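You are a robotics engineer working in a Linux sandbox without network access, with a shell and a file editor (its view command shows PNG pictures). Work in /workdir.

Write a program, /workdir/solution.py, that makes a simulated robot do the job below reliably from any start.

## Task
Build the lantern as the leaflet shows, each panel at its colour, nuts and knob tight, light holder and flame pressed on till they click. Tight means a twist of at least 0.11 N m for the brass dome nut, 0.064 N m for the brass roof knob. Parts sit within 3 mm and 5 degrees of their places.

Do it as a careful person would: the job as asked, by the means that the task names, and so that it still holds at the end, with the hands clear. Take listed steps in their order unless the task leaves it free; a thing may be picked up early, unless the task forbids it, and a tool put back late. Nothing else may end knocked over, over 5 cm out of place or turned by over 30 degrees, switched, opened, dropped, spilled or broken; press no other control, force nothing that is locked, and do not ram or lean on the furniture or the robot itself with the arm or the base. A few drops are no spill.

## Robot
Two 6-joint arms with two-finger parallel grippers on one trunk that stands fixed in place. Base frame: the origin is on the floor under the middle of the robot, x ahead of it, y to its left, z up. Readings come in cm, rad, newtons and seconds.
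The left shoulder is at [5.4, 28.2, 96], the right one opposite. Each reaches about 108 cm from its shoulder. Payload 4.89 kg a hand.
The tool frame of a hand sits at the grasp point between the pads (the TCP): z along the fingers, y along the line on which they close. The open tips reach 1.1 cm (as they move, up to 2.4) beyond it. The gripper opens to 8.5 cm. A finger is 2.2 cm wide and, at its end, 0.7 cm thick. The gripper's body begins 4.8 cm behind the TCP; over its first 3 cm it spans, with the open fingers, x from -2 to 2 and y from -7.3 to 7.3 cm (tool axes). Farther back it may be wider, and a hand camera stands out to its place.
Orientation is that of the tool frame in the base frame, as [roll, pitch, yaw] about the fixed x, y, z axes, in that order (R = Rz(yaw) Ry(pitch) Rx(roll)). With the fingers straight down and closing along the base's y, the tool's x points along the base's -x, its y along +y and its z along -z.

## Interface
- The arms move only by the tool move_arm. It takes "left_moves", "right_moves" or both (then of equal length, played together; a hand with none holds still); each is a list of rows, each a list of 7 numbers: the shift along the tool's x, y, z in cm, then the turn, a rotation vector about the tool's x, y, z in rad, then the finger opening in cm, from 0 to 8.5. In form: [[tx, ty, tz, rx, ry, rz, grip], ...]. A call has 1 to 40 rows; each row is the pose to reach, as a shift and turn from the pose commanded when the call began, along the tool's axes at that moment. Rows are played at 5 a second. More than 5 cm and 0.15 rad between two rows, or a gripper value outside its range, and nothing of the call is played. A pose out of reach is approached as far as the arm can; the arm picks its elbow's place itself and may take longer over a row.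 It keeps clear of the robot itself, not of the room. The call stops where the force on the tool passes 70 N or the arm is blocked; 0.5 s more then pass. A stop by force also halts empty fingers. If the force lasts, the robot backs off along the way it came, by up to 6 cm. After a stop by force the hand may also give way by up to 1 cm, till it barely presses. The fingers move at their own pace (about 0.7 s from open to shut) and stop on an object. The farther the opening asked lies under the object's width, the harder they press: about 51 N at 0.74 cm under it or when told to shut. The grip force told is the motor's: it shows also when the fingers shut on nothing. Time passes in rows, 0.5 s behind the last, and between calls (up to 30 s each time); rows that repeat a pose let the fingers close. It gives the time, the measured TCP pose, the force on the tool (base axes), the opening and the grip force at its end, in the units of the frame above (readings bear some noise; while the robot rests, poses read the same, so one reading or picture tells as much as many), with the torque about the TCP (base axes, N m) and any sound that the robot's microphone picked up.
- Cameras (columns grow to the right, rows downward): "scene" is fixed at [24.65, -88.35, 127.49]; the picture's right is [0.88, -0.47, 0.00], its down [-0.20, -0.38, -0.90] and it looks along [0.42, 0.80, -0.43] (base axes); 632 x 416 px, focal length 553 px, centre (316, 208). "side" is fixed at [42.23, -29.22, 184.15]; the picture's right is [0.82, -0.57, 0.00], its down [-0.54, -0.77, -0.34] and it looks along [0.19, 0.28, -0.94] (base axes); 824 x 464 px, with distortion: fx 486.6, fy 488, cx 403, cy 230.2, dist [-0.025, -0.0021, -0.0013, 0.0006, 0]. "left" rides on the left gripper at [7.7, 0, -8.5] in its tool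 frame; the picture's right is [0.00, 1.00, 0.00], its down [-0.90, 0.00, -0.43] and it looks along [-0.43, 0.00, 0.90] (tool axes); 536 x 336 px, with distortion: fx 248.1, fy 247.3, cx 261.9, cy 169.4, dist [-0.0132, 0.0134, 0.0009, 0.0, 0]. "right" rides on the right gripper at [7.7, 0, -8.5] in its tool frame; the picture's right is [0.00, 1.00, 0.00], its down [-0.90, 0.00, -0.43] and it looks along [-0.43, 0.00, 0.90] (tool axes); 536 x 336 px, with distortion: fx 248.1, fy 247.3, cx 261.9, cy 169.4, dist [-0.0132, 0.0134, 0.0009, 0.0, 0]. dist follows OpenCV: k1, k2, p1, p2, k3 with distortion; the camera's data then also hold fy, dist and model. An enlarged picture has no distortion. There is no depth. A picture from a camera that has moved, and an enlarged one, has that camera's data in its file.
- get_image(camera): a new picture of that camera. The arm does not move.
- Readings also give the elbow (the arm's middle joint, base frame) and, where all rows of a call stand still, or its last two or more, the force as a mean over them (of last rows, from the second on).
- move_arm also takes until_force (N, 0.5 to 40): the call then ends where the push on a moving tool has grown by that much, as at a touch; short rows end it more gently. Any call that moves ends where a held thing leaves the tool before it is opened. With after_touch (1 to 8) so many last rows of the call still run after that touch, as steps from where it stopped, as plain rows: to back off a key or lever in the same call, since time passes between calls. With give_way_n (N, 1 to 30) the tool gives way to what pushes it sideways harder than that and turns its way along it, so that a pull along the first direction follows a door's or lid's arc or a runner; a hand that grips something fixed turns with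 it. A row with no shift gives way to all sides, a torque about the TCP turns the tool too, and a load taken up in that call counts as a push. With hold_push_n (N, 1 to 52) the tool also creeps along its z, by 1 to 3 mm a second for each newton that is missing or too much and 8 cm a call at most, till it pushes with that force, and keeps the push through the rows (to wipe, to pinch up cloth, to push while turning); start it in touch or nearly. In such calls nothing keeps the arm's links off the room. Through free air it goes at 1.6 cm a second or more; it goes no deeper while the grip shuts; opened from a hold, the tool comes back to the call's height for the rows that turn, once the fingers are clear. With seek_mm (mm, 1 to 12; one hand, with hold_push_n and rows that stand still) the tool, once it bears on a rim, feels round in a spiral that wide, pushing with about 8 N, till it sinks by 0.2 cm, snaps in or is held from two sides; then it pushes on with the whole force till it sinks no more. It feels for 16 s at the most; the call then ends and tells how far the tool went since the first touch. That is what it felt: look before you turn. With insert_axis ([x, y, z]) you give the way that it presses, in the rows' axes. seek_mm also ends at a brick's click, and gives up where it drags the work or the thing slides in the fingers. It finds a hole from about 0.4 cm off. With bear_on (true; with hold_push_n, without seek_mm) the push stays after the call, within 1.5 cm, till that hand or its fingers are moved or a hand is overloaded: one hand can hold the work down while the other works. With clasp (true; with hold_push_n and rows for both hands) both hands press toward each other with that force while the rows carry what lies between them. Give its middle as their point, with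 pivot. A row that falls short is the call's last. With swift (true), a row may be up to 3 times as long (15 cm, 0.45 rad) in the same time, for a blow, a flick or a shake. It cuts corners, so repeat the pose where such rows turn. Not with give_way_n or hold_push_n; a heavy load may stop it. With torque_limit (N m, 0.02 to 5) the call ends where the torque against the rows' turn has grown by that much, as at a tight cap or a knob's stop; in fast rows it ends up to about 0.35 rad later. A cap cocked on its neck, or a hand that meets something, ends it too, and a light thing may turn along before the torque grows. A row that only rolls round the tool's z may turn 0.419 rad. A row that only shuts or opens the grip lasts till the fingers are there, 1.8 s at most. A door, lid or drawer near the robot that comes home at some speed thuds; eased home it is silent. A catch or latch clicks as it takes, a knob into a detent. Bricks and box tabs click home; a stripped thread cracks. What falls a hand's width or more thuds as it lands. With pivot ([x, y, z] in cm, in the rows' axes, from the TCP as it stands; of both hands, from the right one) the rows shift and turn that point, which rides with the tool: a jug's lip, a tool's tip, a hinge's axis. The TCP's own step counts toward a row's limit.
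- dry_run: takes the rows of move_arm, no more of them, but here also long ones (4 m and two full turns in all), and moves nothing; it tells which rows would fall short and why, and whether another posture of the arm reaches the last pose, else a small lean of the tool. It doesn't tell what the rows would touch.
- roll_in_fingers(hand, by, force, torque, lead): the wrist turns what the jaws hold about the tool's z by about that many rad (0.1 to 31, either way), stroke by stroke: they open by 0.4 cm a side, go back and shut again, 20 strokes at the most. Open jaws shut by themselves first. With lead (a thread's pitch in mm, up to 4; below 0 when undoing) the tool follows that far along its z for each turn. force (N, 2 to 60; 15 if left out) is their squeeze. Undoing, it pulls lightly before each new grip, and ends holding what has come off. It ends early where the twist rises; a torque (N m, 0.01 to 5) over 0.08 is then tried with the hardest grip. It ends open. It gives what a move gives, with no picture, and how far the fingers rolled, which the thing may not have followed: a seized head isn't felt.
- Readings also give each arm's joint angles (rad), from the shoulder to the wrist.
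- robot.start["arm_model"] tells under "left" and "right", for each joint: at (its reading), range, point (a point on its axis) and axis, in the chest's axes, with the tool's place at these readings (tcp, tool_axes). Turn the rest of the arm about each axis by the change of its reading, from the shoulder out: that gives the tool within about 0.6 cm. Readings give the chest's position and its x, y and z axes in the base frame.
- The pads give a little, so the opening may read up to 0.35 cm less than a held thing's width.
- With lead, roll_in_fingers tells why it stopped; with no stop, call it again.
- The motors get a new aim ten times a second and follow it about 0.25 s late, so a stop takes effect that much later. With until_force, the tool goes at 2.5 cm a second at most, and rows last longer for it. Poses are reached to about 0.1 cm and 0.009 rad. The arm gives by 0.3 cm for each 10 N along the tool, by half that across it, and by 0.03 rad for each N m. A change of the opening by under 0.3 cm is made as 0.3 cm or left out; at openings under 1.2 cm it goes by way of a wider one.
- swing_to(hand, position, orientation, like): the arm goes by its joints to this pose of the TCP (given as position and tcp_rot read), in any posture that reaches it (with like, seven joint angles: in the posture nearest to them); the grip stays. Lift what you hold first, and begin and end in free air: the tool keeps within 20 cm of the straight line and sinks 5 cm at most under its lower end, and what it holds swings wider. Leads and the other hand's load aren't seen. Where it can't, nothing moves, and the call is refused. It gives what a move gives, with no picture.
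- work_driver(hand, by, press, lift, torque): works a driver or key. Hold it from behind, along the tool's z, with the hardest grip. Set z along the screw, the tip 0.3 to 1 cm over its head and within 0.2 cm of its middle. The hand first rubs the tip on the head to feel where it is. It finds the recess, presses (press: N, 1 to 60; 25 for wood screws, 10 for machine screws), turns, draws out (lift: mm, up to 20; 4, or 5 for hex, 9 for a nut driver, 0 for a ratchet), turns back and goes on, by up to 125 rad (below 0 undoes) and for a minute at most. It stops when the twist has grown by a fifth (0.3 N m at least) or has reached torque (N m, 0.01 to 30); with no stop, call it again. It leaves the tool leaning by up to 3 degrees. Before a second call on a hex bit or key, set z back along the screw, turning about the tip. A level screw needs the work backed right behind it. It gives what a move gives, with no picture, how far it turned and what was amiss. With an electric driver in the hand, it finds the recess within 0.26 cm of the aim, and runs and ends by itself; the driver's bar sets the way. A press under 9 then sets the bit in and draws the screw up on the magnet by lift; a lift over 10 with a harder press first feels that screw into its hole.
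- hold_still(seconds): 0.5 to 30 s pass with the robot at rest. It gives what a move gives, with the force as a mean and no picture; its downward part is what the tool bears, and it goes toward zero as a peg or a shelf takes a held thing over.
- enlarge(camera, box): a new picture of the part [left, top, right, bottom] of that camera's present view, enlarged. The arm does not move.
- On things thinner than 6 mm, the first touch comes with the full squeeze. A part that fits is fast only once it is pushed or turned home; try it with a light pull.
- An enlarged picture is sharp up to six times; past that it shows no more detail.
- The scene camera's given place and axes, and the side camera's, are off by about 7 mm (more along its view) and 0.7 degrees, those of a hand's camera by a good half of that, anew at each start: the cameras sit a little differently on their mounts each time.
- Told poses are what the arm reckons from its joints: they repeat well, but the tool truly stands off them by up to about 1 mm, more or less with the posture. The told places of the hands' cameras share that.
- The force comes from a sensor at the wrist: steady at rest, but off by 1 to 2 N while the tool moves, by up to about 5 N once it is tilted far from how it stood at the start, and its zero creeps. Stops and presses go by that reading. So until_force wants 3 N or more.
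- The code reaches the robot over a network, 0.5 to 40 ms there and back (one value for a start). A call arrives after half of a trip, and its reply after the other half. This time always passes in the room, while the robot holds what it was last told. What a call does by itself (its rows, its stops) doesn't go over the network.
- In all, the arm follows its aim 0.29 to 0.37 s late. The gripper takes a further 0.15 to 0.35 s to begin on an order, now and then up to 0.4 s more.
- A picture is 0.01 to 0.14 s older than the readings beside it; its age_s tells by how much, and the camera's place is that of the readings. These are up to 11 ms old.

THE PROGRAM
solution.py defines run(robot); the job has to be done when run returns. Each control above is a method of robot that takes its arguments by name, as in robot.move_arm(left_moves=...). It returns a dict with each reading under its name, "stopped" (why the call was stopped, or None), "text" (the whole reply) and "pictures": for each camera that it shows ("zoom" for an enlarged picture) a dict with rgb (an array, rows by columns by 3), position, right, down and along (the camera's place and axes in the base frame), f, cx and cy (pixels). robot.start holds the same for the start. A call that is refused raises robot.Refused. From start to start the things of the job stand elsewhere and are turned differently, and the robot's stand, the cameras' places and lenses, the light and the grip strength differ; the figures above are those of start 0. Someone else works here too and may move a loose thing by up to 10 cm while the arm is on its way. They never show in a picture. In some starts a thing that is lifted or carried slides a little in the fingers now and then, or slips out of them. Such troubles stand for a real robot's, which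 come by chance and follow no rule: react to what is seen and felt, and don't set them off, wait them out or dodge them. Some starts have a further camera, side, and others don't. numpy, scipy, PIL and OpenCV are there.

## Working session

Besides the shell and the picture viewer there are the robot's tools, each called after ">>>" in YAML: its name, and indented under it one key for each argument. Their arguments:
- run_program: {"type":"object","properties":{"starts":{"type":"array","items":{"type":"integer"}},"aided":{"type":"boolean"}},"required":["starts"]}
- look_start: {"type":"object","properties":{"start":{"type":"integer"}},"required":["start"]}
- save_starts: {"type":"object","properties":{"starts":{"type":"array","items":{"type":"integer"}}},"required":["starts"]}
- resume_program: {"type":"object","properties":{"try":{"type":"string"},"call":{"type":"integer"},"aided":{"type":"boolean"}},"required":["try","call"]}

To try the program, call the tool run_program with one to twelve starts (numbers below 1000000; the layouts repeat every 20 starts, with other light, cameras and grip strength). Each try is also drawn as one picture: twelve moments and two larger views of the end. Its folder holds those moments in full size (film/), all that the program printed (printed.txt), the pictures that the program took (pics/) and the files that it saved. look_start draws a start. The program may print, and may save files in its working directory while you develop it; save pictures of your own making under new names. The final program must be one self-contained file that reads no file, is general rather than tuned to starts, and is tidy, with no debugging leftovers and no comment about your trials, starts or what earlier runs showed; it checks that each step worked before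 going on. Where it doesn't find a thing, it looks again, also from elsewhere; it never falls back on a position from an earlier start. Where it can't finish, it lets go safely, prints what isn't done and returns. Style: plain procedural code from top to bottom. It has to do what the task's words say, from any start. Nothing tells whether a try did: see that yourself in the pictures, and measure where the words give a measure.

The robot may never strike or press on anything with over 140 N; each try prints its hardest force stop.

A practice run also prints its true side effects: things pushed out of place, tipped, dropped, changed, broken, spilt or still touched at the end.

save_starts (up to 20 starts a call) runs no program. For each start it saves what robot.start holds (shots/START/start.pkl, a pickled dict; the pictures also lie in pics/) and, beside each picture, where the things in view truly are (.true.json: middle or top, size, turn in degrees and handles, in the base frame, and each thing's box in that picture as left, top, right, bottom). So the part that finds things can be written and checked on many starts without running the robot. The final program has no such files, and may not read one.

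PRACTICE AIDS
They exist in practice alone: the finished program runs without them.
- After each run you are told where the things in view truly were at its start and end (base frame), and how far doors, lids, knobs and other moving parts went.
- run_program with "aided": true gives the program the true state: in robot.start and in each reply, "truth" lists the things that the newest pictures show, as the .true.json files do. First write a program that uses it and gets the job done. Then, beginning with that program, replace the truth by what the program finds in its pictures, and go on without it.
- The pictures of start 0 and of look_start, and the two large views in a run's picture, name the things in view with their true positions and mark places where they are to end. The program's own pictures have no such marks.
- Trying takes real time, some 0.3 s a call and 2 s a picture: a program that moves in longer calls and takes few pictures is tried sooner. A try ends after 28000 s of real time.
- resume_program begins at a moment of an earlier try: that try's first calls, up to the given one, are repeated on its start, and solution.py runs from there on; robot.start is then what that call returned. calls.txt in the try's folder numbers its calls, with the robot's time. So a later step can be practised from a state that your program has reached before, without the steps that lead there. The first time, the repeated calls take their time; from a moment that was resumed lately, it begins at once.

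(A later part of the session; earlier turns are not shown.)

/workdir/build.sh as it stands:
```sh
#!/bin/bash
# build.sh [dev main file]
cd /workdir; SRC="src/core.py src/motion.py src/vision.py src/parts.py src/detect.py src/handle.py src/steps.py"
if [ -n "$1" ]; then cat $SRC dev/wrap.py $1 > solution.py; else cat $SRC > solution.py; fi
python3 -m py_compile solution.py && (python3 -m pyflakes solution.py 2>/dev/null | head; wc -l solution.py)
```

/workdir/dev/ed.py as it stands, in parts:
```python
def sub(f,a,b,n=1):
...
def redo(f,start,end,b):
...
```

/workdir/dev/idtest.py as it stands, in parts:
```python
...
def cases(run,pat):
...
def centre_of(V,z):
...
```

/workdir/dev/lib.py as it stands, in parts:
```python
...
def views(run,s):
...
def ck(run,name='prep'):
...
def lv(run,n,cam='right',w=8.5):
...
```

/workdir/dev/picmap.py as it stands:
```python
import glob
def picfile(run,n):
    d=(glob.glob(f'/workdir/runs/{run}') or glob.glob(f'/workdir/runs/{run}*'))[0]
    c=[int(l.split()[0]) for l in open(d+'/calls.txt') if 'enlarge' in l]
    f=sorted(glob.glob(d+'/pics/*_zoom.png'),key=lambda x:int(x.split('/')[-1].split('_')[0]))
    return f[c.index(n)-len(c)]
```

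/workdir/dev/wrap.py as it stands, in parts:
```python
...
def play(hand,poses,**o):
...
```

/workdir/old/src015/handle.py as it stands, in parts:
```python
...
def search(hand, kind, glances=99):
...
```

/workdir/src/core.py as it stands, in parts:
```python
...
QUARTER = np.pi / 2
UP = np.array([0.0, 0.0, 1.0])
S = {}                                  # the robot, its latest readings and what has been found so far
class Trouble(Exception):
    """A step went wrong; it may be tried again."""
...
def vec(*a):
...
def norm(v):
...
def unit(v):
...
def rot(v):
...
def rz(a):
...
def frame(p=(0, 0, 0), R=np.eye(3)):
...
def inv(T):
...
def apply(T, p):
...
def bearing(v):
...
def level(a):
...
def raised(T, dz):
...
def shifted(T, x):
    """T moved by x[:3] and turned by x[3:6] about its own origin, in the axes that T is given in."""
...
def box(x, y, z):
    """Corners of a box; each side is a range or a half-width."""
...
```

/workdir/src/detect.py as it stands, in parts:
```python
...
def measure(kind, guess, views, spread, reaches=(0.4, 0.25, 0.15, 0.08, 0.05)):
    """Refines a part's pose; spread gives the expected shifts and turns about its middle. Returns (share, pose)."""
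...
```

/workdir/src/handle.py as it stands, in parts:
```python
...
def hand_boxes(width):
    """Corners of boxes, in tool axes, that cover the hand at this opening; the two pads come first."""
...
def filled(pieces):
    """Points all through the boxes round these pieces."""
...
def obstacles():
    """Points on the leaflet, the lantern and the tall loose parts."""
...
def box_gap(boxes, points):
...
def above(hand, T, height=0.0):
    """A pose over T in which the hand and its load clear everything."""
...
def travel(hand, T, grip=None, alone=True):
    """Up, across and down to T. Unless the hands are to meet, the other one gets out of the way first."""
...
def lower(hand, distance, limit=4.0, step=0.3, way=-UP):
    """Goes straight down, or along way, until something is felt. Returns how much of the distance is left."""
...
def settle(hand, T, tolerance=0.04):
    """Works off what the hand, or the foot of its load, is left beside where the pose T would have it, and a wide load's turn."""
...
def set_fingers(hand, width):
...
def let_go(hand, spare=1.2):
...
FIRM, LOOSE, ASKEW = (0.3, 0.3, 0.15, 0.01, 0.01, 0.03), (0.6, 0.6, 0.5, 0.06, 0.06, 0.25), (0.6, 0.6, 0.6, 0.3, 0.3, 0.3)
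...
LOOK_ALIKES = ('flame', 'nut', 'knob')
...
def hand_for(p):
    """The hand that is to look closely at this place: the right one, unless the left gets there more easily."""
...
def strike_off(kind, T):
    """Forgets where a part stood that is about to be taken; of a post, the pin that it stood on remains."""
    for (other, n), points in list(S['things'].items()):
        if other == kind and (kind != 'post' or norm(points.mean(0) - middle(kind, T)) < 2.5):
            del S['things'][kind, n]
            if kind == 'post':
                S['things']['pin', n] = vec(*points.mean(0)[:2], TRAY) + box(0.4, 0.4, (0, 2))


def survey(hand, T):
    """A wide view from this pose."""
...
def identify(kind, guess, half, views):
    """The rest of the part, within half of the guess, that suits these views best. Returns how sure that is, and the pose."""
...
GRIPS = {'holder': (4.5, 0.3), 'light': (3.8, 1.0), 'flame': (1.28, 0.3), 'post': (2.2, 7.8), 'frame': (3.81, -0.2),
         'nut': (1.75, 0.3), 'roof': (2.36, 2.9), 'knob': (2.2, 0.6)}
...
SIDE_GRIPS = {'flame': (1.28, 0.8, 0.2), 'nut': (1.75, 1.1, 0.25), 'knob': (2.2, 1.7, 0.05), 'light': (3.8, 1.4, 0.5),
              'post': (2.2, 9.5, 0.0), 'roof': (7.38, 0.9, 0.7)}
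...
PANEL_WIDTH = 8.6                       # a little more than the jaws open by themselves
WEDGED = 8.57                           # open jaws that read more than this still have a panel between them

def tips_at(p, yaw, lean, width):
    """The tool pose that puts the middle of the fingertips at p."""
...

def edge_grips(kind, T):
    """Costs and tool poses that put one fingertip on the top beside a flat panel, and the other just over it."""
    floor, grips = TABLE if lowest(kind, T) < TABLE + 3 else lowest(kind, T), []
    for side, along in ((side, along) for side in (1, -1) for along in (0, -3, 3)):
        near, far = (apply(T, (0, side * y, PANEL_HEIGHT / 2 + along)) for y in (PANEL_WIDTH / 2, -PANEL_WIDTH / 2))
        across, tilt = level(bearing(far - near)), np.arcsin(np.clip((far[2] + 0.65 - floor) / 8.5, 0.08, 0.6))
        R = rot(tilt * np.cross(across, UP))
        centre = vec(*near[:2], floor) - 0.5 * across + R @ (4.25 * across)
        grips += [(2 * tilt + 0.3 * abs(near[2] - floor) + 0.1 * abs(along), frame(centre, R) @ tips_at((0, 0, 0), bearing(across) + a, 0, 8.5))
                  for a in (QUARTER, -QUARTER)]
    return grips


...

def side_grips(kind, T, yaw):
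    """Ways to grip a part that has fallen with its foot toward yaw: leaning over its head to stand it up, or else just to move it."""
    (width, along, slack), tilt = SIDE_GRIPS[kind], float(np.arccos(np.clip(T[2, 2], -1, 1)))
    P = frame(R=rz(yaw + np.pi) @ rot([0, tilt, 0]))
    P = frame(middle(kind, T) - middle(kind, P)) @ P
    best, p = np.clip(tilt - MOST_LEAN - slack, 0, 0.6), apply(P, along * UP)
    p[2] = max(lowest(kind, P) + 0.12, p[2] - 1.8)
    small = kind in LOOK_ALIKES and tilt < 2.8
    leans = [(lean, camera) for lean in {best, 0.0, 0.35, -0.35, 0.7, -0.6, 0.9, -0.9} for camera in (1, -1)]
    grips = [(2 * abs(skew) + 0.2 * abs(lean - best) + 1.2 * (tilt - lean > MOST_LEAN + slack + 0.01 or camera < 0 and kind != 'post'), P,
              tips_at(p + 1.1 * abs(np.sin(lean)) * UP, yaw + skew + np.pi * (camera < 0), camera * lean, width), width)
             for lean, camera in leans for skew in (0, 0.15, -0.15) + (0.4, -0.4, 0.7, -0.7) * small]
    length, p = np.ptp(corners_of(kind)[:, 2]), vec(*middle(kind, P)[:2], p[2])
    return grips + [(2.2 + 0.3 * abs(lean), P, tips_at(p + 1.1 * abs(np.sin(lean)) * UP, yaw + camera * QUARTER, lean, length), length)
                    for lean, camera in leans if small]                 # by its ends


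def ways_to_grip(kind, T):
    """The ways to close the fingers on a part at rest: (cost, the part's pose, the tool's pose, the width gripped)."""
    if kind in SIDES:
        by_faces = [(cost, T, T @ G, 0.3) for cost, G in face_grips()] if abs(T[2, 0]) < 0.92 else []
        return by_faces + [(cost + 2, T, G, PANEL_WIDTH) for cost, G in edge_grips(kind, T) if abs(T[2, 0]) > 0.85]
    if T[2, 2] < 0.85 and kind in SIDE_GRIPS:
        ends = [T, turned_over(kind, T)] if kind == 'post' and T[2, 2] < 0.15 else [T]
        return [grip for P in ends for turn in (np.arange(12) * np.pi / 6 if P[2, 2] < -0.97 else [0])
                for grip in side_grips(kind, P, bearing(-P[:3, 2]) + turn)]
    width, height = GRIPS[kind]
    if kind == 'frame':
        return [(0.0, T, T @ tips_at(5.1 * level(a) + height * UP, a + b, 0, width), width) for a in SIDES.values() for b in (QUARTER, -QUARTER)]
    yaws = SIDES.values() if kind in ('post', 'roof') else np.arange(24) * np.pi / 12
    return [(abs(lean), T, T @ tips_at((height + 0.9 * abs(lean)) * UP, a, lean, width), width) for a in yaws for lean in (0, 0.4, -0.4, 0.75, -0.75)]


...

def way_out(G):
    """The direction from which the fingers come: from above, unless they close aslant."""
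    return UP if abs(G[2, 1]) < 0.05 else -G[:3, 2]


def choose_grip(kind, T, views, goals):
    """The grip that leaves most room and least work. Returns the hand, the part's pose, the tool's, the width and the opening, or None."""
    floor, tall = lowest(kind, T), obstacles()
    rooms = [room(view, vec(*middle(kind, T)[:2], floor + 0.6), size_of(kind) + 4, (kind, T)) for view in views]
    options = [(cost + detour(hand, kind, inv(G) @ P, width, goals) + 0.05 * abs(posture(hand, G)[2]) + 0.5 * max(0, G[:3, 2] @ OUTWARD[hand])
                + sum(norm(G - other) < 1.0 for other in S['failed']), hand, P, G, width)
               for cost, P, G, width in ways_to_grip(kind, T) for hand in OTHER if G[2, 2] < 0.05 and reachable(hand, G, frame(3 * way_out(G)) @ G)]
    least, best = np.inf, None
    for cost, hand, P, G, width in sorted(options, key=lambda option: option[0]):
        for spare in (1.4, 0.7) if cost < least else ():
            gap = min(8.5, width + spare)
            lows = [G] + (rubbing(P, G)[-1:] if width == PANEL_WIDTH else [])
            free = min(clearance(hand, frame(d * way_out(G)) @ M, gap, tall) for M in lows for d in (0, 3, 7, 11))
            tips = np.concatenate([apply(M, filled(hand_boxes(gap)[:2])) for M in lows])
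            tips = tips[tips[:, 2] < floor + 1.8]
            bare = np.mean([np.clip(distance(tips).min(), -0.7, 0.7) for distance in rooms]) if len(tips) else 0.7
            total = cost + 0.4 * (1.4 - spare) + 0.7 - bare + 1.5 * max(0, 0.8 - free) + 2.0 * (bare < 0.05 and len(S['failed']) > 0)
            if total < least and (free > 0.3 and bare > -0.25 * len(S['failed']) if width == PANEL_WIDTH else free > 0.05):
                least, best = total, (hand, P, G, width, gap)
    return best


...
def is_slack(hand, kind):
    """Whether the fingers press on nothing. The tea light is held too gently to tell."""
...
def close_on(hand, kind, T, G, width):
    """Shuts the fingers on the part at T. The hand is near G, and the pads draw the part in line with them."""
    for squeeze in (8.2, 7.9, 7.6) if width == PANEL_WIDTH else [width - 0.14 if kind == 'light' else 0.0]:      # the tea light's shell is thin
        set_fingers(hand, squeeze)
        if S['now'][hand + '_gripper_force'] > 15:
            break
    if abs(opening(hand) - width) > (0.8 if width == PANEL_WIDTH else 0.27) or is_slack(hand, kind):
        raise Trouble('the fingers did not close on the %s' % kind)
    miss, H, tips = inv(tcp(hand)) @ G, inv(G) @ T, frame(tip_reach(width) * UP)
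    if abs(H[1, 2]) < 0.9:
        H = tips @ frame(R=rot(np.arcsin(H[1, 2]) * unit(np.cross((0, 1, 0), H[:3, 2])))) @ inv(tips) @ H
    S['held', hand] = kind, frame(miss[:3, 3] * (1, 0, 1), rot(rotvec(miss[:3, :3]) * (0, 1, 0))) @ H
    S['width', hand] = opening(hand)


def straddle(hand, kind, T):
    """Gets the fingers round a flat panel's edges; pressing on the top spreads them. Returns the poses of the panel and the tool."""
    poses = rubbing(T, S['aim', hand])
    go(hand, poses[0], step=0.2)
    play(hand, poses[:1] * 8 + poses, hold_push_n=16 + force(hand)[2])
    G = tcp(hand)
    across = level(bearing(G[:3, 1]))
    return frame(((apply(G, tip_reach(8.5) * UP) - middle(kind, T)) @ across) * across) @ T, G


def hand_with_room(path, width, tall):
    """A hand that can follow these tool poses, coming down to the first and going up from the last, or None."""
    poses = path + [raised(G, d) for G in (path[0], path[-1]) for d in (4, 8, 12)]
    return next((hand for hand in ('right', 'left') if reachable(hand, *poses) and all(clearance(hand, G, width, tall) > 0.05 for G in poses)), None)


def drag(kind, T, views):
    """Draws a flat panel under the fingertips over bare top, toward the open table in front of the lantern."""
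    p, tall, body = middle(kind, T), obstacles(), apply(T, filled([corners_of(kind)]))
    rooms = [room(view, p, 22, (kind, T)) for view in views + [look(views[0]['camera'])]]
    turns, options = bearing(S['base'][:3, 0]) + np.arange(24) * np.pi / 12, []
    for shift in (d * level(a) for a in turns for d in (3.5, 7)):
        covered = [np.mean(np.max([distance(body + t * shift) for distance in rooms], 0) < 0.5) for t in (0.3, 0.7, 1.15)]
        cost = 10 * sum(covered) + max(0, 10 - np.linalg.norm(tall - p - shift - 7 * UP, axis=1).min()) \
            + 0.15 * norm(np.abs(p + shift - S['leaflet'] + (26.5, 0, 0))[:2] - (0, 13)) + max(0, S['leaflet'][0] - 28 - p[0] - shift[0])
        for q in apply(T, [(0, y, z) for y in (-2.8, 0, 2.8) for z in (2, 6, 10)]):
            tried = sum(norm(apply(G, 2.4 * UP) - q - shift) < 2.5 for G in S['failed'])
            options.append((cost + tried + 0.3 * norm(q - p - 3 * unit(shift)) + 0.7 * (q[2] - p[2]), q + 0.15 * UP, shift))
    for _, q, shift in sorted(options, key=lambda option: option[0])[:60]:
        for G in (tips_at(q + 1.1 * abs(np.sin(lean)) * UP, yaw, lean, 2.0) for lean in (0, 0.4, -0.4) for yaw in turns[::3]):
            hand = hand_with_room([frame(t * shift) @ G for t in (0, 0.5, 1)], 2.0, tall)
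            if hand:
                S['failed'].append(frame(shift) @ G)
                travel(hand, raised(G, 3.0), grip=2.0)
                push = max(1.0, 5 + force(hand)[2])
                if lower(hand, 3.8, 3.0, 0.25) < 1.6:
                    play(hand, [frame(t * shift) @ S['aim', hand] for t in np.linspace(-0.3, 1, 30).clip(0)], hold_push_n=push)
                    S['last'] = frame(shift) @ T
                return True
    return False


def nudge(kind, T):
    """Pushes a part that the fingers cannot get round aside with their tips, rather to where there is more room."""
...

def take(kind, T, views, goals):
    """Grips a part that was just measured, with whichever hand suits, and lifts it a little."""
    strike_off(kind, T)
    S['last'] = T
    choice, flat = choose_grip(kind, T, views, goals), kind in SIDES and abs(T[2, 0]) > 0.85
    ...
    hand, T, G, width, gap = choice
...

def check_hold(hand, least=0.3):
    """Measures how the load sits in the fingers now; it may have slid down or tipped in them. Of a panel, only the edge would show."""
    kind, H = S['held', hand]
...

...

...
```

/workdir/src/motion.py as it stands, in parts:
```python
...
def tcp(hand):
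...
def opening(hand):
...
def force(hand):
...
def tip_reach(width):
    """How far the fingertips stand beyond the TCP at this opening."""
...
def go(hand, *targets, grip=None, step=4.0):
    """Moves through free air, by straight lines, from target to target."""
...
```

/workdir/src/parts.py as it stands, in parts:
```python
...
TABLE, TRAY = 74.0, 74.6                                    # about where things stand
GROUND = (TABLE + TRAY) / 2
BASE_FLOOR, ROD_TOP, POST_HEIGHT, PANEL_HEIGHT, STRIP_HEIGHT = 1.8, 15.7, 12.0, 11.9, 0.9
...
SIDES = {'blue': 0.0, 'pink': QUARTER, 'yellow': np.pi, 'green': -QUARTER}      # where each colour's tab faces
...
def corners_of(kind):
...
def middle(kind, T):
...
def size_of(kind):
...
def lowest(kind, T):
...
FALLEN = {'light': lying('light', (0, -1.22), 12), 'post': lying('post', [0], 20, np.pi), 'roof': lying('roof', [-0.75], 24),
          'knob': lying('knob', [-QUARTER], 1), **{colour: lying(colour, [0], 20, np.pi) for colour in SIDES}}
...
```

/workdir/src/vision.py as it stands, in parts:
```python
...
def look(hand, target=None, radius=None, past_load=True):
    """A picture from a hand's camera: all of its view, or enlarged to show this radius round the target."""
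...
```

View /tmp/a.png

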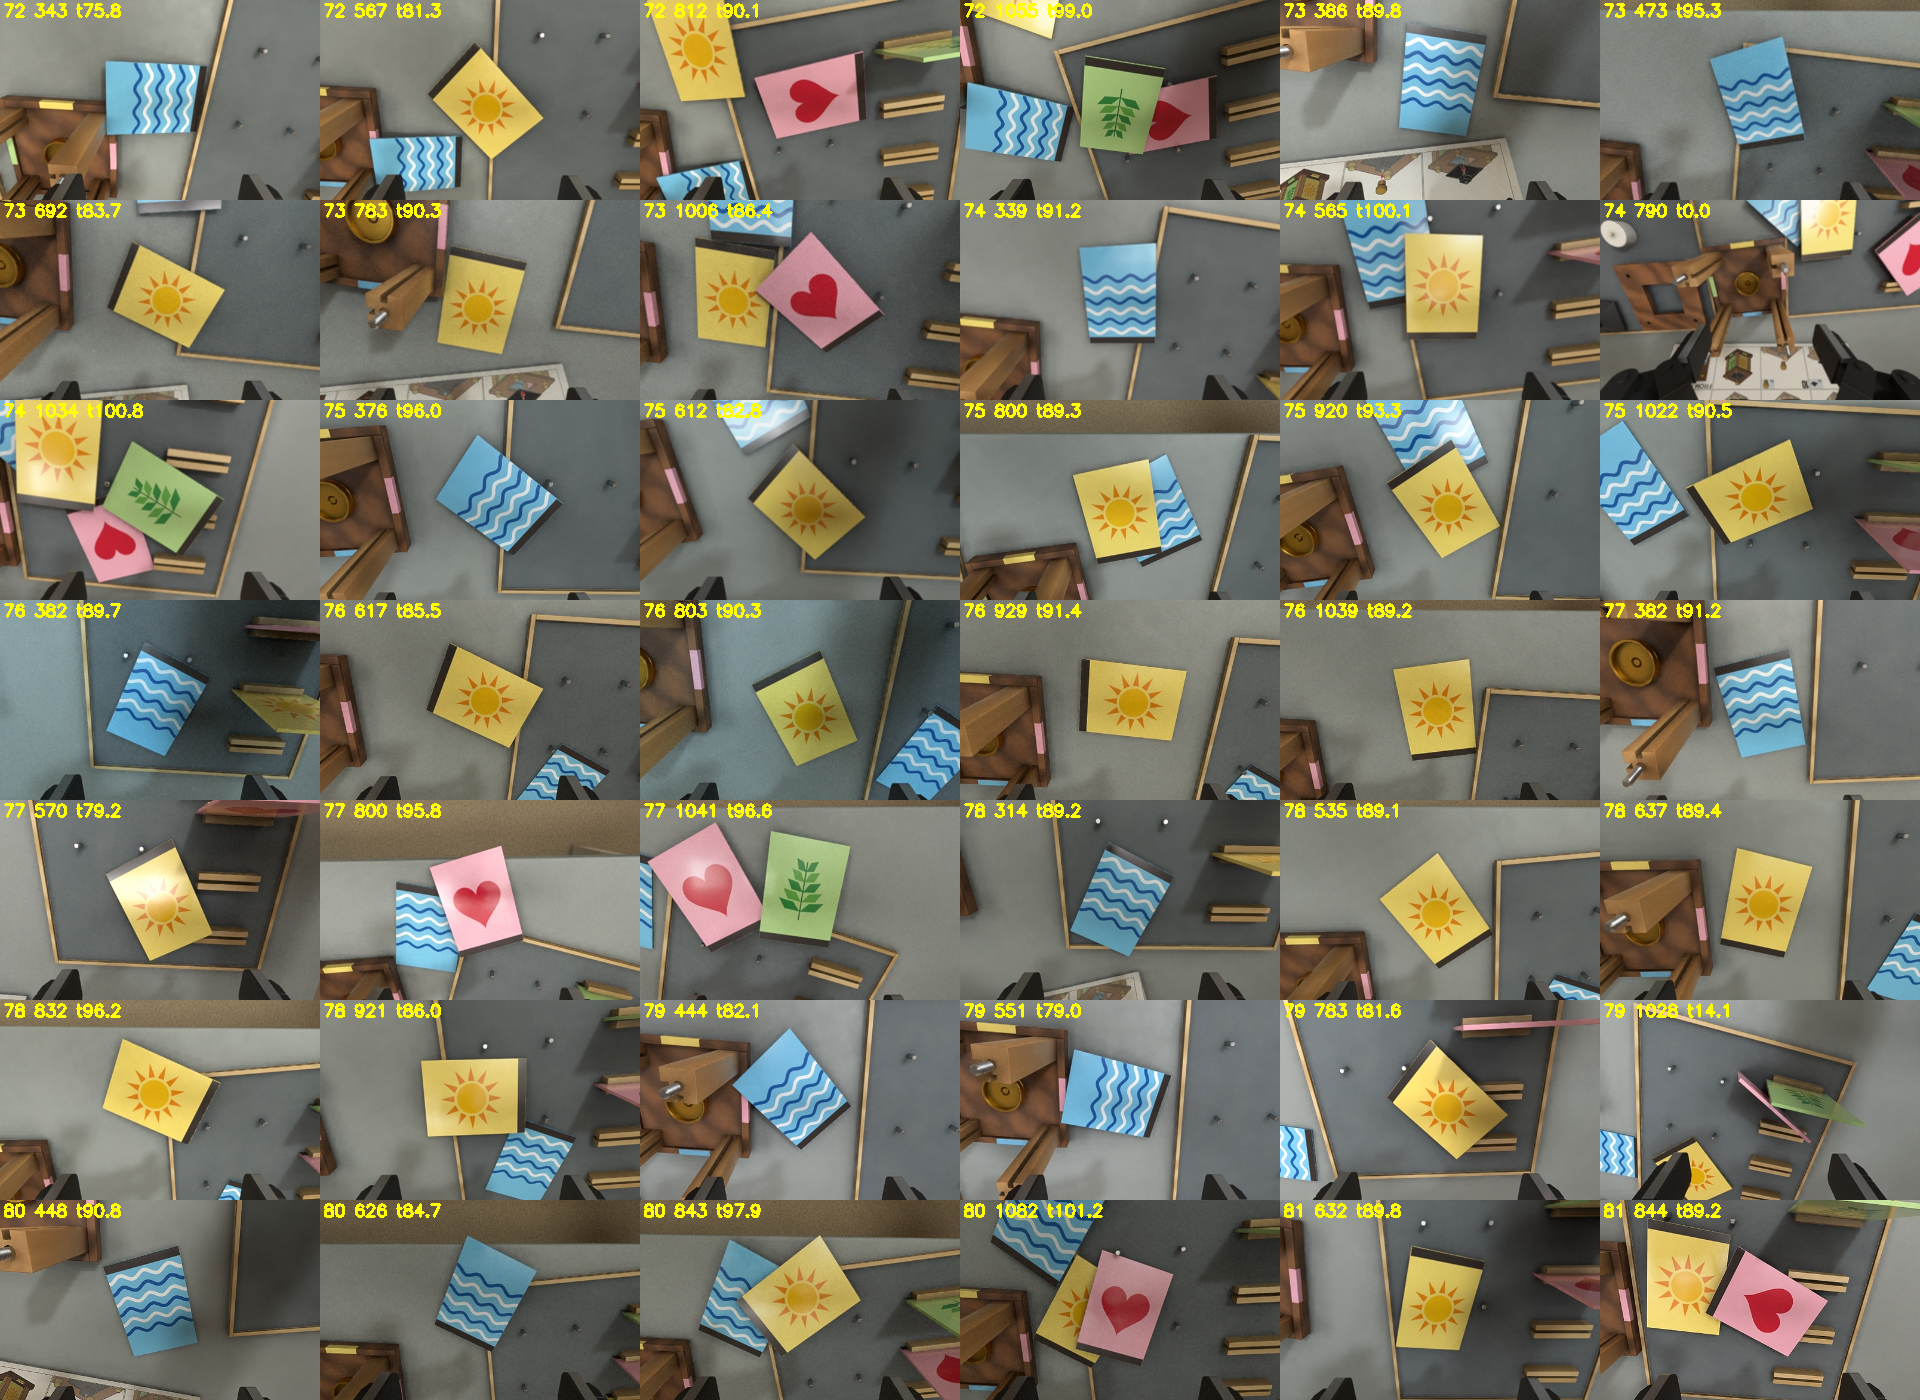

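```bash
cd /workdir && cat > /tmp/t11.py <<'E'
import re,glob
for f in sorted(glob.glob('/workdir/runs/027_start*/log.txt')):
    L=open(f).read().split('\n')
    for i,l in enumerate(L):
        if 'TRIAL' in l:
            m=re.search(r'push (\d+) lean (\S+) extra (\S+) along (\S+) near (\S+) far (\S+) (\w) at \[(.*?)\] z0 (\S+)',l)
            me=[x for x in L[max(0,i-40):i] if ' meas ' in x][-1]; t=float(re.search(r'tilt (\S+)',me)[1])
            push,lean,extra,along,near,far=map(float,m.groups()[:6]); z0=float(m[9])
            if abs(near-far)>.45 or abs(t-90)>2.5 or lean>0: continue
            print('table' if z0<74.5 else 'tray ',f[-10:-8],'p%d e%.1f a%d n%.1f'%(push,extra,along,near),re.sub(r'\s+',' ',l[l.index('z0'):]).replace('. ',' ').replace('.]',']').replace('the fingers did not close on the','')[:150])
E
python3 /tmp/t11.py | sort; sed -n 1,40p dev/idtest.py
```

```text
table 73 p18 e0.2 a0 n-0.0 z0 74.24 75.00 | w 8.57 74.14 74.78 F[-4 10 18] | w 8.64 74.18 74.17 F[-1 7 20] | w 8.64 74.32 74.19 F[1 2 8] => OK w 8.64
table 73 p28 e0.9 a3 n-0.3 z0 74.30 75.35 | w 8.60 74.10 75.00 F[-9 -8 27] | w 8.60 74.13 74.26 F[-1 -6 29] | w 8.57 74.40 74.33 F[ 0 -0 8] => FAIL  yellow
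table 76 p18 e0.2 a0 n0.2 z0 74.19 75.47 | w 8.57 74.05 75.16 F[ 3 -7 17] | w 8.64 73.99 74.04 F[ 2 -4 20] | w 8.64 74.09 74.06 F[ 1 -1 8] => OK w 8.64
table 76 p18 e0.2 a0 n0.3 z0 74.15 75.22 | w 8.57 74.05 75.06 F[-9 4 18] | w 8.64 74.03 74.09 F[-3 2 20] | w 8.64 74.07 74.09 F[0 0 8] => OK w 8.64
table 76 p18 e0.9 a0 n0.4 z0 74.16 75.15 | w 8.57 74.05 74.99 F[-3 8 16] | w 8.64 74.02 74.07 F[-0 5 19] | w 8.64 74.08 74.07 F[2 1 7] => OK w 8.64
table 76 p38 e0.9 a0 n0.2 z0 74.17 75.14 | w 8.57 74.04 74.89 F[-4 21 34] | w 8.68 73.99 73.97 F[-5 19 41] | w 8.64 74.11 74.00 F[2 4 5] => OK w 8.64
table 77 p28 e0.9 a0 n0.2 z0 74.17 75.15 | w 8.68 74.06 74.92 F[ -1 -14 27] | w 8.68 74.73 74.77 F[ -0 -10 31] | w 8.64 74.98 74.84 F[ 1 -4 8] => FAIL  blue
table 78 p18 e0.9 a0 n0.4 z0 74.11 75.22 | w 8.55 73.99 75.00 F[ -1 -10 16] | w 8.64 73.93 73.98 F[ 1 -5 19] | w 8.64 73.94 74.00 F[ 0 -0 7] => OK w 8.64
table 79 p38 e0.9 a0 n0.1 z0 74.13 75.11 | w 8.55 74.01 75.06 F[-20 2 35] | w 8.55 74.01 75.04 F[-18 -0 34] | w 8.55 74.04 75.31 F[-3 2 6] => FAIL  blue
table 82 p28 e0.9 a-3 n0.0 z0 74.23 75.35 | w 8.57 74.10 75.14 F[-5 13 23] | w 8.64 74.07 74.06 F[-6 9 28] | w 8.64 74.11 74.06 F[2 2 4] => OK w 8.64
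table 83 p28 e0.2 a0 n0.3 z0 74.10 74.91 | w 8.57 73.97 74.65 F[-5 13 25] | w 8.63 73.96 73.94 F[-4 13 28] | w 8.63 74.09 73.97 F[3 2 6] => OK w 8.63
tray  74 p18 e0.9 a0 n1.7 z0 74.86 78.39 | w 8.51 73.97 77.45 F[-10 8 14] | w 8.60 74.66 76.40 F[ 1 3 18] | w 8.64 74.83 76.46 F[1 2 6] => OK w 7.63
tray  76 p18 e0.9 a0 n0.1 z0 74.80 76.58 | w 8.48 73.96 75.69 F[-5 -3 20] | w 8.68 74.54 74.54 F[ 1 4 20] | w 8.60 74.66 74.57 F[0 2 8] => FAIL  blue
tray  76 p28 e0.9 a0 n0.1 z0 74.79 76.59 | w 8.28 73.32 75.21 F[-2 -4 30] | w 8.77 74.15 74.22 F[-2 3 31] | w 8.64 74.54 74.47 F[ 2 -1 6] => FAIL  blue
tray  76 p38 e0.2 a0 n0.1 z0 74.80 76.59 | w 8.24 73.31 75.24 F[-6 -9 38] | w 8.80 74.08 74.28 F[ 3 8 40] | w 8.68 74.30 74.26 F[3 1 9] => OK w 7.63
tray  76 p38 e0.9 a0 n0.0 z0 74.82 76.78 | w 8.24 73.24 75.28 F[-4 -8 37] | w 8.80 74.11 74.21 F[-0 -2 39] | w 8.68 74.45 74.44 F[-2 2 7] => OK w 7.63
tray  76 p38 e0.9 a0 n0.4 z0 74.78 76.35 | w 8.32 73.35 75.14 F[ 2 4 39] | w 8.77 74.30 74.31 F[-4 -4 40] | w 8.57 74.68 74.52 F[-1 0 6] => FAIL  blue
tray  77 p38 e0.9 a0 n0.4 z0 74.79 76.37 | w 8.27 73.47 75.20 F[-6 13 39] | w 8.68 74.00 74.63 F[12 1 38] | w 8.72 74.09 74.64 F[4 0 7] => OK w 7.60
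tray  78 p18 e0.2 a0 n0.9 z0 74.73 76.60 | w 8.41 73.73 75.58 F[ 0 3 14] | w 8.76 74.29 74.52 F[-3 -5 20] | w 8.67 74.49 74.61 F[ 0 -1 7] => OK w 7.60
tray  79 p28 e0.9 a0 n0.3 z0 74.77 76.79 | w 8.29 73.37 75.51 F[-6 8 28] | w 8.73 74.30 74.59 F[-2 -2 30] | w 8.61 74.58 74.75 F[4 0 8] => OK w 7.63
tray  80 p18 e0.2 a3 n0.6 z0 74.84 76.64 | w 8.43 73.96 75.71 F[ 1 4 14] | w 8.70 74.58 74.67 F[-5 -4 20] | w 8.64 74.78 74.75 F[-1 -1 6] => OK w 7.65
tray  80 p18 e0.9 a3 n0.6 z0 74.85 76.69 | w 8.57 74.27 76.06 F[ 1 7 17] | w 8.77 74.53 74.41 F[-0 1 19] | w 8.67 74.58 74.45 F[1 1 6] => OK w 7.68
tray  80 p28 e0.2 a-3 n0.6 z0 74.89 76.78 | w 8.30 73.40 75.33 F[-0 7 27] | w 8.77 74.32 74.39 F[-3 -4 29] | w 8.64 74.67 74.57 F[1 0 7] => OK w 7.65
tray  81 p38 e0.9 a-3 n1.8 z0 74.83 78.17 | w 8.21 72.99 76.35 F[10 -6 35] | w 8.81 73.79 75.26 F[-2 2 36] | w 8.76 73.96 75.34 F[-0 2 5] => OK w 7.61
tray  83 p18 e0.2 a-3 n0.7 z0 74.74 76.16 | w 8.53 74.04 75.42 F[-1 6 16] | w 8.63 74.52 74.57 F[-3 -4 18] | w 8.61 74.74 74.67 F[-0 -2 6] => OK w 7.60
import os,re,sys,time
os.environ['PARTS']='core motion vision parts detect handle steps'
exec(open('/workdir/dev/lib.py').read())
def cases(run,pat):
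    lines=open(f'/workdir/runs/{run}/log.txt').read().split('\n')
    enl=[(int(l.split()[0]),'left' if 'left' in l else 'right') for l in open(f'/workdir/runs/{run}/calls.txt') if 'enlarge' in l]
    for l in lines:
        m=re.match(r'\s*(\d+)\s+\S+\s+examined (%s) q (\S+) \[(.*)\] yaw (\S+) tilt (\S+)'%pat,l)
        if m:
            c=int(m[1]); cs=[e for e in enl if e[0]<=c][-2:]
            yield c,m[2],float(m[3]),np.array(m[4].split(),float),float(m[5]),float(m[6]),cs
def centre_of(V,z):
    return np.mean([on_level(v,vec(*v['rgb'].shape[1::-1])/2,z) for v in V],0)
if __name__=='__main__':
  for run in sys.argv[2:]:
    ck(run)
    for c,kind,q,p,yaw,tilt,cs in cases(run,sys.argv[1]):
        V=[lv(run,n,'right' if p[1]<12 else 'left') for n,cam in cs]
        g=frame(p,rz(np.radians(yaw))@rot([0,np.radians(tilt),0]))
        if q==0 or True:
            z=lowest(kind,g); 
            m=centre_of(V,z+.8); g=frame((middle(kind,g)*0+m-middle(kind,g))*(1,1,0))@g if q==0 else g
        t=time.time(); q2,T=identify(kind,g,2.2,V)
        if max(q,q2)>.5: print(run[4:],c,kind,'old %.2f t%3.0f'%(q,tilt),'new %.2f t%3.0f'%(q2,np.degrees(np.arccos(T[2,2].clip(-1,1)))),middle(kind,T).round(1),'%.1fs'%(time.time()-t),'<<<' if (q>.9)!=(q2>.9) else '',flush=True)
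```

```bash
cd /workdir && cp -r src old/v27 2>/dev/null; cat dev/ed.py; cat > /tmp/e1.py <<'E'
exec(open('/workdir/dev/ed.py').read())
f='handle'
redo(f,'def edge_grips(kind, T):','def side_grips(','''def aslant(tip, way, tilt, width):
    """The two tool poses that put one fingertip at tip, and the other ahead of it along way and raised by the tilt."""
    R = rot(tilt * np.cross(way, UP))
    return [frame(tip + R @ (width / 2 * way), R) @ tips_at((0, 0, 0), bearing(way) + a, 0, width) for a in (QUARTER, -QUARTER)]


def edge_grips(kind, T):
    """Costs and tool poses that put one fingertip on the top beside a flat panel, and the other just over it."""
    grips = []
    for side, along in ((side, along) for side in (1, -1) for along in (0, -3, 3)):
        near, across = apply(T, (0, -side * PANEL_WIDTH / 2, PANEL_HEIGHT / 2 + along)), level(bearing(side * T[:3, 1]))
        tip = vec(*near[:2], lowest(kind, T)) - 0.5 * across
        grips += [(0.25 * abs(along) + near[2] - tip[2], G) for G in aslant(tip, across, 0.095 + max(0, side * T[2, 1]), 8.5)]
    return grips


def rubbing(G):
    """Tool poses that rub the lower fingertip along the top against a flat panel, and lay the other one down beyond it."""
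    side, rows = np.sign(G[2, 1]), np.arange(40)
    across, tip = level(bearing(side * G[:3, 1])), frame(apply(G, (0, -4.25 * side, tip_reach(8.5))))
    return [shifted(tip, np.r_[d * across, a * np.cross(UP, across)]) @ inv(tip) @ G
            for d, a in zip(np.interp(rows, (7, 17, 39), (0.62, 1.05, 1.3)), np.interp(rows, (0, 5, 18, 39), (0, -0.025, -0.025, 0.115)))]


def scoop_grips(T):
    """Costs, tool poses and widths of the grips that put one fingertip under a raised edge of a panel, and the other over it."""
    normal, halves, grips = T[:3, 0] * np.sign(T[2, 0]), (0, PANEL_WIDTH / 2, PANEL_HEIGHT / 2), []
    for axis, side, along in ((axis, side, along) for axis in (1, 2) for side in (1, -1) for along in (0, 1, -1)):
        outward, beside = side * T[:3, axis], T[:3, 3 - axis]
        edge = apply(T, PANEL_HEIGHT / 2 * UP) + halves[axis] * outward + along * (halves[3 - axis] - 1.4) * beside - 0.15 * normal
        for skew, tilt in ((skew, tilt) for skew in (0, 0.4, -0.4) for tilt in (0.85, 0.7, 0.55, 0.4)):
            way = level(bearing(-outward) + skew)
            fingers, jaws = np.sin(tilt) * way - np.cos(tilt) * UP, np.cos(tilt) * way + np.sin(tilt) * UP
            depth = min(1.6, (edge[2] - 1.1 * abs(beside[2]) - TRAY - 0.7 * np.sin(tilt)) / np.cos(tilt))
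            if depth > 0.25 and jaws @ normal > 0.35:
                width = max(0.6, (0.4 - depth * fingers @ normal) / (jaws @ normal))
                cost = 2.6 - depth + np.arccos(jaws @ normal) + 1.5 * abs(skew)
                grips += [(cost, G, width) for G in aslant(edge - 1.1 * abs(skew) * way + depth * fingers, way, tilt, width)]
    return grips


def scooping(G):
    """The tool poses, from G on, that slide the lower fingertip under a panel's edge and swing that edge up."""
    way = level(bearing(G[:3, 2]))
    return [frame(ahead * way + up * UP) @ G for ahead, up in ((1.0, 0.1), (1.7, 4.0), (4.0, 9.0))]


''')
sub(f,'''        return by_faces + [(cost + 2, T, G, PANEL_WIDTH) for cost, G in edge_grips(kind, T) if abs(T[2, 0]) > 0.85]
''','''        by_edges = [(cost + 2, T, G, PANEL_WIDTH) for cost, G in edge_grips(kind, T)] if abs(T[2, 0]) > FLAT else []
        return by_faces + by_edges + [(cost, T, G, width) for cost, G, width in scoop_grips(T) if abs(T[2, 0]) > 0.6]
''')
sub(f,'''WEDGED = 8.57 ''','''FLAT = 0.998                            # the cosine of the steepest slope at which a panel counts as flat
WEDGED = 8.57 ''')
sub(f,'''def way_out(G):''','''def is_scoop(kind, width):
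    return kind in SIDES and 0.3 < width < PANEL_WIDTH


def way_out(G):''')
sub(f,'''            lows = [G] + (rubbing(P, G)[-1:] if width == PANEL_WIDTH else [])
''','''            lows = [G] + (rubbing(G)[-1:] if width == PANEL_WIDTH else scooping(G) if is_scoop(kind, width) else [])
''')
redo(f,'''    for squeeze in (8.2, 7.9, 7.6)''','''        raise Trouble('the fingers did not close on''','''    set_fingers(hand, {PANEL_WIDTH: 8.2, GRIPS['light'][0]: width - 0.14}.get(width, 0.0))      # the tea light's shell is thin
    if abs(opening(hand) - width) > 0.27 or is_slack(hand, kind):
''')
redo(f,'def straddle(hand, kind, T):','def hand_with_room','''def straddle(hand, kind, T):
    """Gets the fingers round a flat panel's edges; rubbing on the top spreads them. Returns the poses of the panel and the tool."""
    poses = rubbing(S['aim', hand])
    go(hand, poses[0], step=0.2)
    rest = force(hand)[2]
    play(hand, poses, hold_push_n=rest + PUSH)
    play(hand, [S['aim', hand]] * 6, hold_push_n=max(1.0, rest + 6))
    G = S['aim', hand] = tcp(hand)
    across = level(bearing(G[:3, 1]))
    return frame(((apply(G, tip_reach(8.5) * UP) - middle(kind, T)) @ across) * across) @ T, G


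def scoop(hand, kind, T, G):
    """Pinches a raised edge of a panel and lifts it, so that it swings in line with the pads. Returns its pose and the tool's."""
    if lower(hand, (G - S['aim', hand])[:3, 3] @ G[:3, 2] + 0.5, 3.0, 0.2, G[:3, 2]) > 2.0:
        raise Trouble('something is in the way of the fingers at the %s panel' % kind)
    under, *swing = scooping(S['aim', hand])
    go(hand, raised(S['aim', hand], 0.1), under, step=0.3)
    H = inv(tcp(hand)) @ T
    edge = min(apply(H, filled([corners_of(kind)])), key=lambda p: p[2] + 9 * (abs(p[0]) > 1.1))
    turn = np.cross(H[:3, 0] * np.sign(H[1, 0]), (0, 1, 0))
    H = frame(edge * (1, 0, 1), rot(np.arcsin(norm(turn)) * unit(turn))) @ frame(-edge) @ H
    set_fingers(hand, 0.0)
    go(hand, *swing, raised(swing[-1], max(0.0, TRAY + 1 - lowest(kind, swing[-1] @ H))), step=1.0)
    return tcp(hand) @ H, tcp(hand)


''')
sub(f,'''    p, tall, body = middle(kind, T), obstacles(), apply(T, filled([corners_of(kind)]))
''','''    p, tall, flat = middle(kind, T), obstacles(), abs(T[2, 0]) > FLAT
    body = apply(T, filled([corners_of(kind), box(0.1, 5.8, (4.5, 7.5))]))      # with room for the fingers
''')
sub(f,'''"""Draws a flat panel under the fingertips over bare top, toward the open table in front of the lantern."""''','''"""Draws a fallen panel under the fingertips to bare top, toward the open table in front of the lantern."""''')
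redo(f,'''    for shift in (d * level(a) for a in turns for d in (3.5, 7)):''','''        for q in apply(T, [(0, y, z)''','''    for shift in (d * level(a) for a in turns for d in (2.5, 5, 7.5, 10)):
        covered = [np.mean(np.max([distance(body + t * shift) for distance in rooms], 0) < 0.5) for t in (0.3, 0.7, 1.15)]
        cramped = max(0, 10 - np.linalg.norm(tall - p - shift - 7 * UP, axis=1).min()) \\
            + 2 * max(0, 1.5 - box_gap(corners_of(kind)[None], apply(inv(T), tall - shift))) + max(0, S['leaflet'][0] - 28 - p[0] - shift[0])
        far = norm(np.abs(p + shift - S['leaflet'] + (26.5, 0, 0))[:2] - (0, 13))
        cost = cramped + (15 * sum(covered) + 0.15 * far if flat else 15 * covered[2] + 0.5 * far)      # a propped one slides over the tray's rim
''')
redo(f,'def take(kind, T, views, goals):','def check_hold','''def reach_for(hand, kind, T, G, gap, views):
    """Brings the open fingers close to the grip G, and measures the part once more. Returns its pose and the grip as they now are."""
    out, pads = way_out(G), apply(G, np.concatenate(hand_boxes(gap)[:2]))
    back = frame((0.8 + (apply(T, corners_of(kind)) @ out).max() - (pads @ out).min()) * out)
    travel(hand, above(hand, back @ G), grip=gap)
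    go(hand, back @ G)
    sight = [look(hand, apply(G, (0, 0, 2)), min(size_of(kind), 5) + 1)]
    share, now = measure(kind, T, sight, FIRM)
    if share < 0.25 or norm(now[:3, 3] - T[:3, 3]) > 0.5:
        raise Trouble('the %s is no longer where it was seen' % kind)
    shift = frame(middle(kind, measure(kind, now, views + sight * 2, FIRM, (0.2, 0.15, 0.08, 0.05))[1]) - middle(kind, T))
    settle(hand, back @ shift @ G, 0.06)
    return shift @ T, shift @ G


def come_down(hand, kind, T, G, gap):
    """Takes the open fingers to the grip G. If that is close over the top, their tips feel for it."""
    out, height = way_out(G), apply(G, np.concatenate(hand_boxes(gap)[:2]))[:, 2].min() - lowest(kind, T)
    deeper = 0.45 if height < 0.15 and kind != 'frame' else 0.0
    short = lower(hand, (S['aim', hand] - G)[:3, 3] @ out + deeper, 3.0, 0.2 if deeper else 0.35, -out)
    if short > deeper + max(0.0, -height) + min(0.15 + 0.15 * len(S['failed']), 0.7):
        raise Trouble('something is in the way of the fingers at the %s' % kind)
    if deeper or short > 0.15:
        go(hand, raised(S['aim', hand], 0.1))


def take(kind, T, views, goals):
    """Grips a part that was just measured, with whichever hand suits, and lifts it a little. One that lies badly is moved first."""
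    strike_off(kind, T)
    S['last'] = T
    choice, fallen = choose_grip(kind, T, views, goals), kind in SIDES and abs(T[2, 0]) > 0.85
    shift = (choice is None or (len(S['failed']) + 1) % (3 if fallen else 4) == 0) and not (kind in ('post', *SIDES) and T[2, 2] > 0.97)
    if shift and (fallen and drag(kind, T, views) or nudge(kind, T)) or choice is None:
        raise Trouble('the %s lies where no hand can take it' % kind)
    hand, T, G, width, gap = choice
    S['failed'].append(G)
    S['around'] = [(look(views[0]['camera']), middle(kind, T), (kind, T))] if kind in SIDE_GRIPS else []
    T, G = reach_for(hand, kind, T, G, gap, views)
    if is_scoop(kind, width):
        close_on(hand, kind, *scoop(hand, kind, T, G), 0.3)
    else:
        come_down(hand, kind, T, G, gap)
        close_on(hand, kind, *(straddle(hand, kind, T) if width == PANEL_WIDTH else (T, G)), width)
    if lower(hand, 3.0, 4.0 if kind in LOOK_ALIKES else 25.0, 0.5, UP) > 1.5:
        let_go(hand)
        raise Trouble('the %s is stuck' % kind)
    S['failed'].pop()


''')
sub(f,'''of a post, the pin that it stood on remains."""''','''the pin of a post and the slot of a panel remain."""''')
sub(f,'''box(0.4, 0.4, (0, 2))
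''','''box(0.4, 0.4, (0, 2))
            elif kind in SIDES:
                S['things']['slot', kind] = points[points[:, 2] < TRAY + 1.6]
''')
sub(f,'''WEDGED = 8.57 ''','''PUSH = 18
WEDGED = 8.57 ''')
E
python3 /tmp/e1.py && ./build.sh && grep -n "things'\]" src/*.py | cut -c1-170; sed -n 60,80p dev/lib.py
```

```text
def sub(f,a,b,n=1):
    p='/workdir/'+(f if '/' in f else 'src/%s.py'%f); s=open(p).read()
    assert s.count(a)>=1,('missing',f,a[:70])
    assert n==0 or s.count(a)==n,('count',s.count(a),a[:70])
    open(p,'w').write(s.replace(a,b))
def redo(f,start,end,b):
    p='/workdir/'+(f if '/' in f else 'src/%s.py'%f); s=open(p).read()
    i=s.index(start); j=s.index(end,i+1) if end else len(s)
    open(p,'w').write(s[:i]+b+s[j:])
2005 solution.py
src/detect.py:172:    taken |= paint(taken.shape, [(piece - grid[0, 0])[:, :2] / grain for piece in S['things'].values()])      # some are too grey to show
src/handle.py:30:    return np.concatenate([leaflet, apply(S['base'], filled(RIM + RODS + S['built'])), *S['things'].values()])
src/handle.py:224:            S['things'][kind, n] = apply(T, filled([corners_of(kind)]))
src/handle.py:229:    for (other, n), points in list(S['things'].items()):
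src/handle.py:231:            del S['things'][kind, n]
src/handle.py:233:                S['things']['pin', n] = vec(*points.mean(0)[:2], TRAY) + box(0.4, 0.4, (0, 2))
src/handle.py:235:                S['things']['slot', kind] = points[points[:, 2] < TRAY + 1.6]
src/handle.py:243:    if hand == 'right' and ('roof', 0) in S['things']:
    return l if k is None else l[k]
def ck(run,name='prep'):
    S.update(pickle.load(open(f'/workdir/runs/{run}/ck_{name}.pkl','rb')))
def lv(run,n,cam='right',w=8.5):
    v=load(run,n,cam); v['tool']=v['told']@inv(S['mount',cam])
    v['fingers']=[apply(inv(eye(v))@v['tool'],p) for p in finger_shapes(w)]; return v
def crop(im,c,r,out=400):
    return cv2.warpAffine(im,np.array([[out/2/r,0,out/2-c[0]*out/2/r],[0,out/2/r,out/2-c[1]*out/2/r]]),(out,out),flags=cv2.INTER_CUBIC)
```

```bash
cd /workdir && cat > /tmp/e2.py <<'E'
exec(open('/workdir/dev/ed.py').read())
sub('handle',"""{PANEL_WIDTH: 8.2, GRIPS['light'][0]: width - 0.14}.get(width, 0.0))""","""8.2 if width == PANEL_WIDTH else width - 0.14 if kind == 'light' else 0.0)""")
E
python3 /tmp/e2.py; cat > dev/rests.py <<'E'
"""collects the first rests of dropped panels of a bench run -> /tmp/rests.pkl"""
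exec(open('/workdir/dev/idtest.py').read().split("if __name__")[0])
out=[]
for f in sorted(glob.glob('/workdir/runs/%s_start*/log.txt'%sys.argv[1])):
    run=f.split('/')[-2]
    try: ck(run,'post3')
    except Exception: continue
    drops=[(int(l.split()[0]),l.split()[3]) for l in open(f) if 'DROPPED' in l]
    C=list(cases(run,'blue|yellow|pink|green'))
    for d,col in drops:
        for c,kind,q,p,yaw,tilt,cs in C:
            if c>d and kind==col and q>.9: break
        else: continue
        if abs(tilt-90)>30: continue
        g=frame(p,rz(np.radians(yaw))@rot([0,np.radians(tilt),0]))
        best=(0,)
        for cam in('right','left'):
            V=[lv(run,n,cam) for n,_ in cs]
            m=centre_of(V,75)
            if cam!=hand_for(m): continue
            g=frame(vec(*m[:2],GROUND)-middle(kind,FALLEN[kind][0])*(1,1,0))@FALLEN[kind][0]
            q2,T=identify(kind,g,4.,V)
            best=(q2,T,[n for n,_ in cs],cam)
        if best[0]>.8: out.append((run,c,kind,*best)); print(run,c,kind,'%.2f'%best[0],middle(kind,best[1]).round(1),'slope %.3f low %.2f high %.2f'%(np.arccos(abs(best[1][2,0])),lowest(kind,best[1]),apply(best[1],corners_of(kind))[:,2].max()-.3),flush=True)
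pickle.dump(out,open('/tmp/rests.pkl','wb'))
E
timeout 560 python3 dev/rests.py 027 2>&1 | cut -c5- | paste - - | column -t -s$'\t'
```

```text
bash: column: command not found
```

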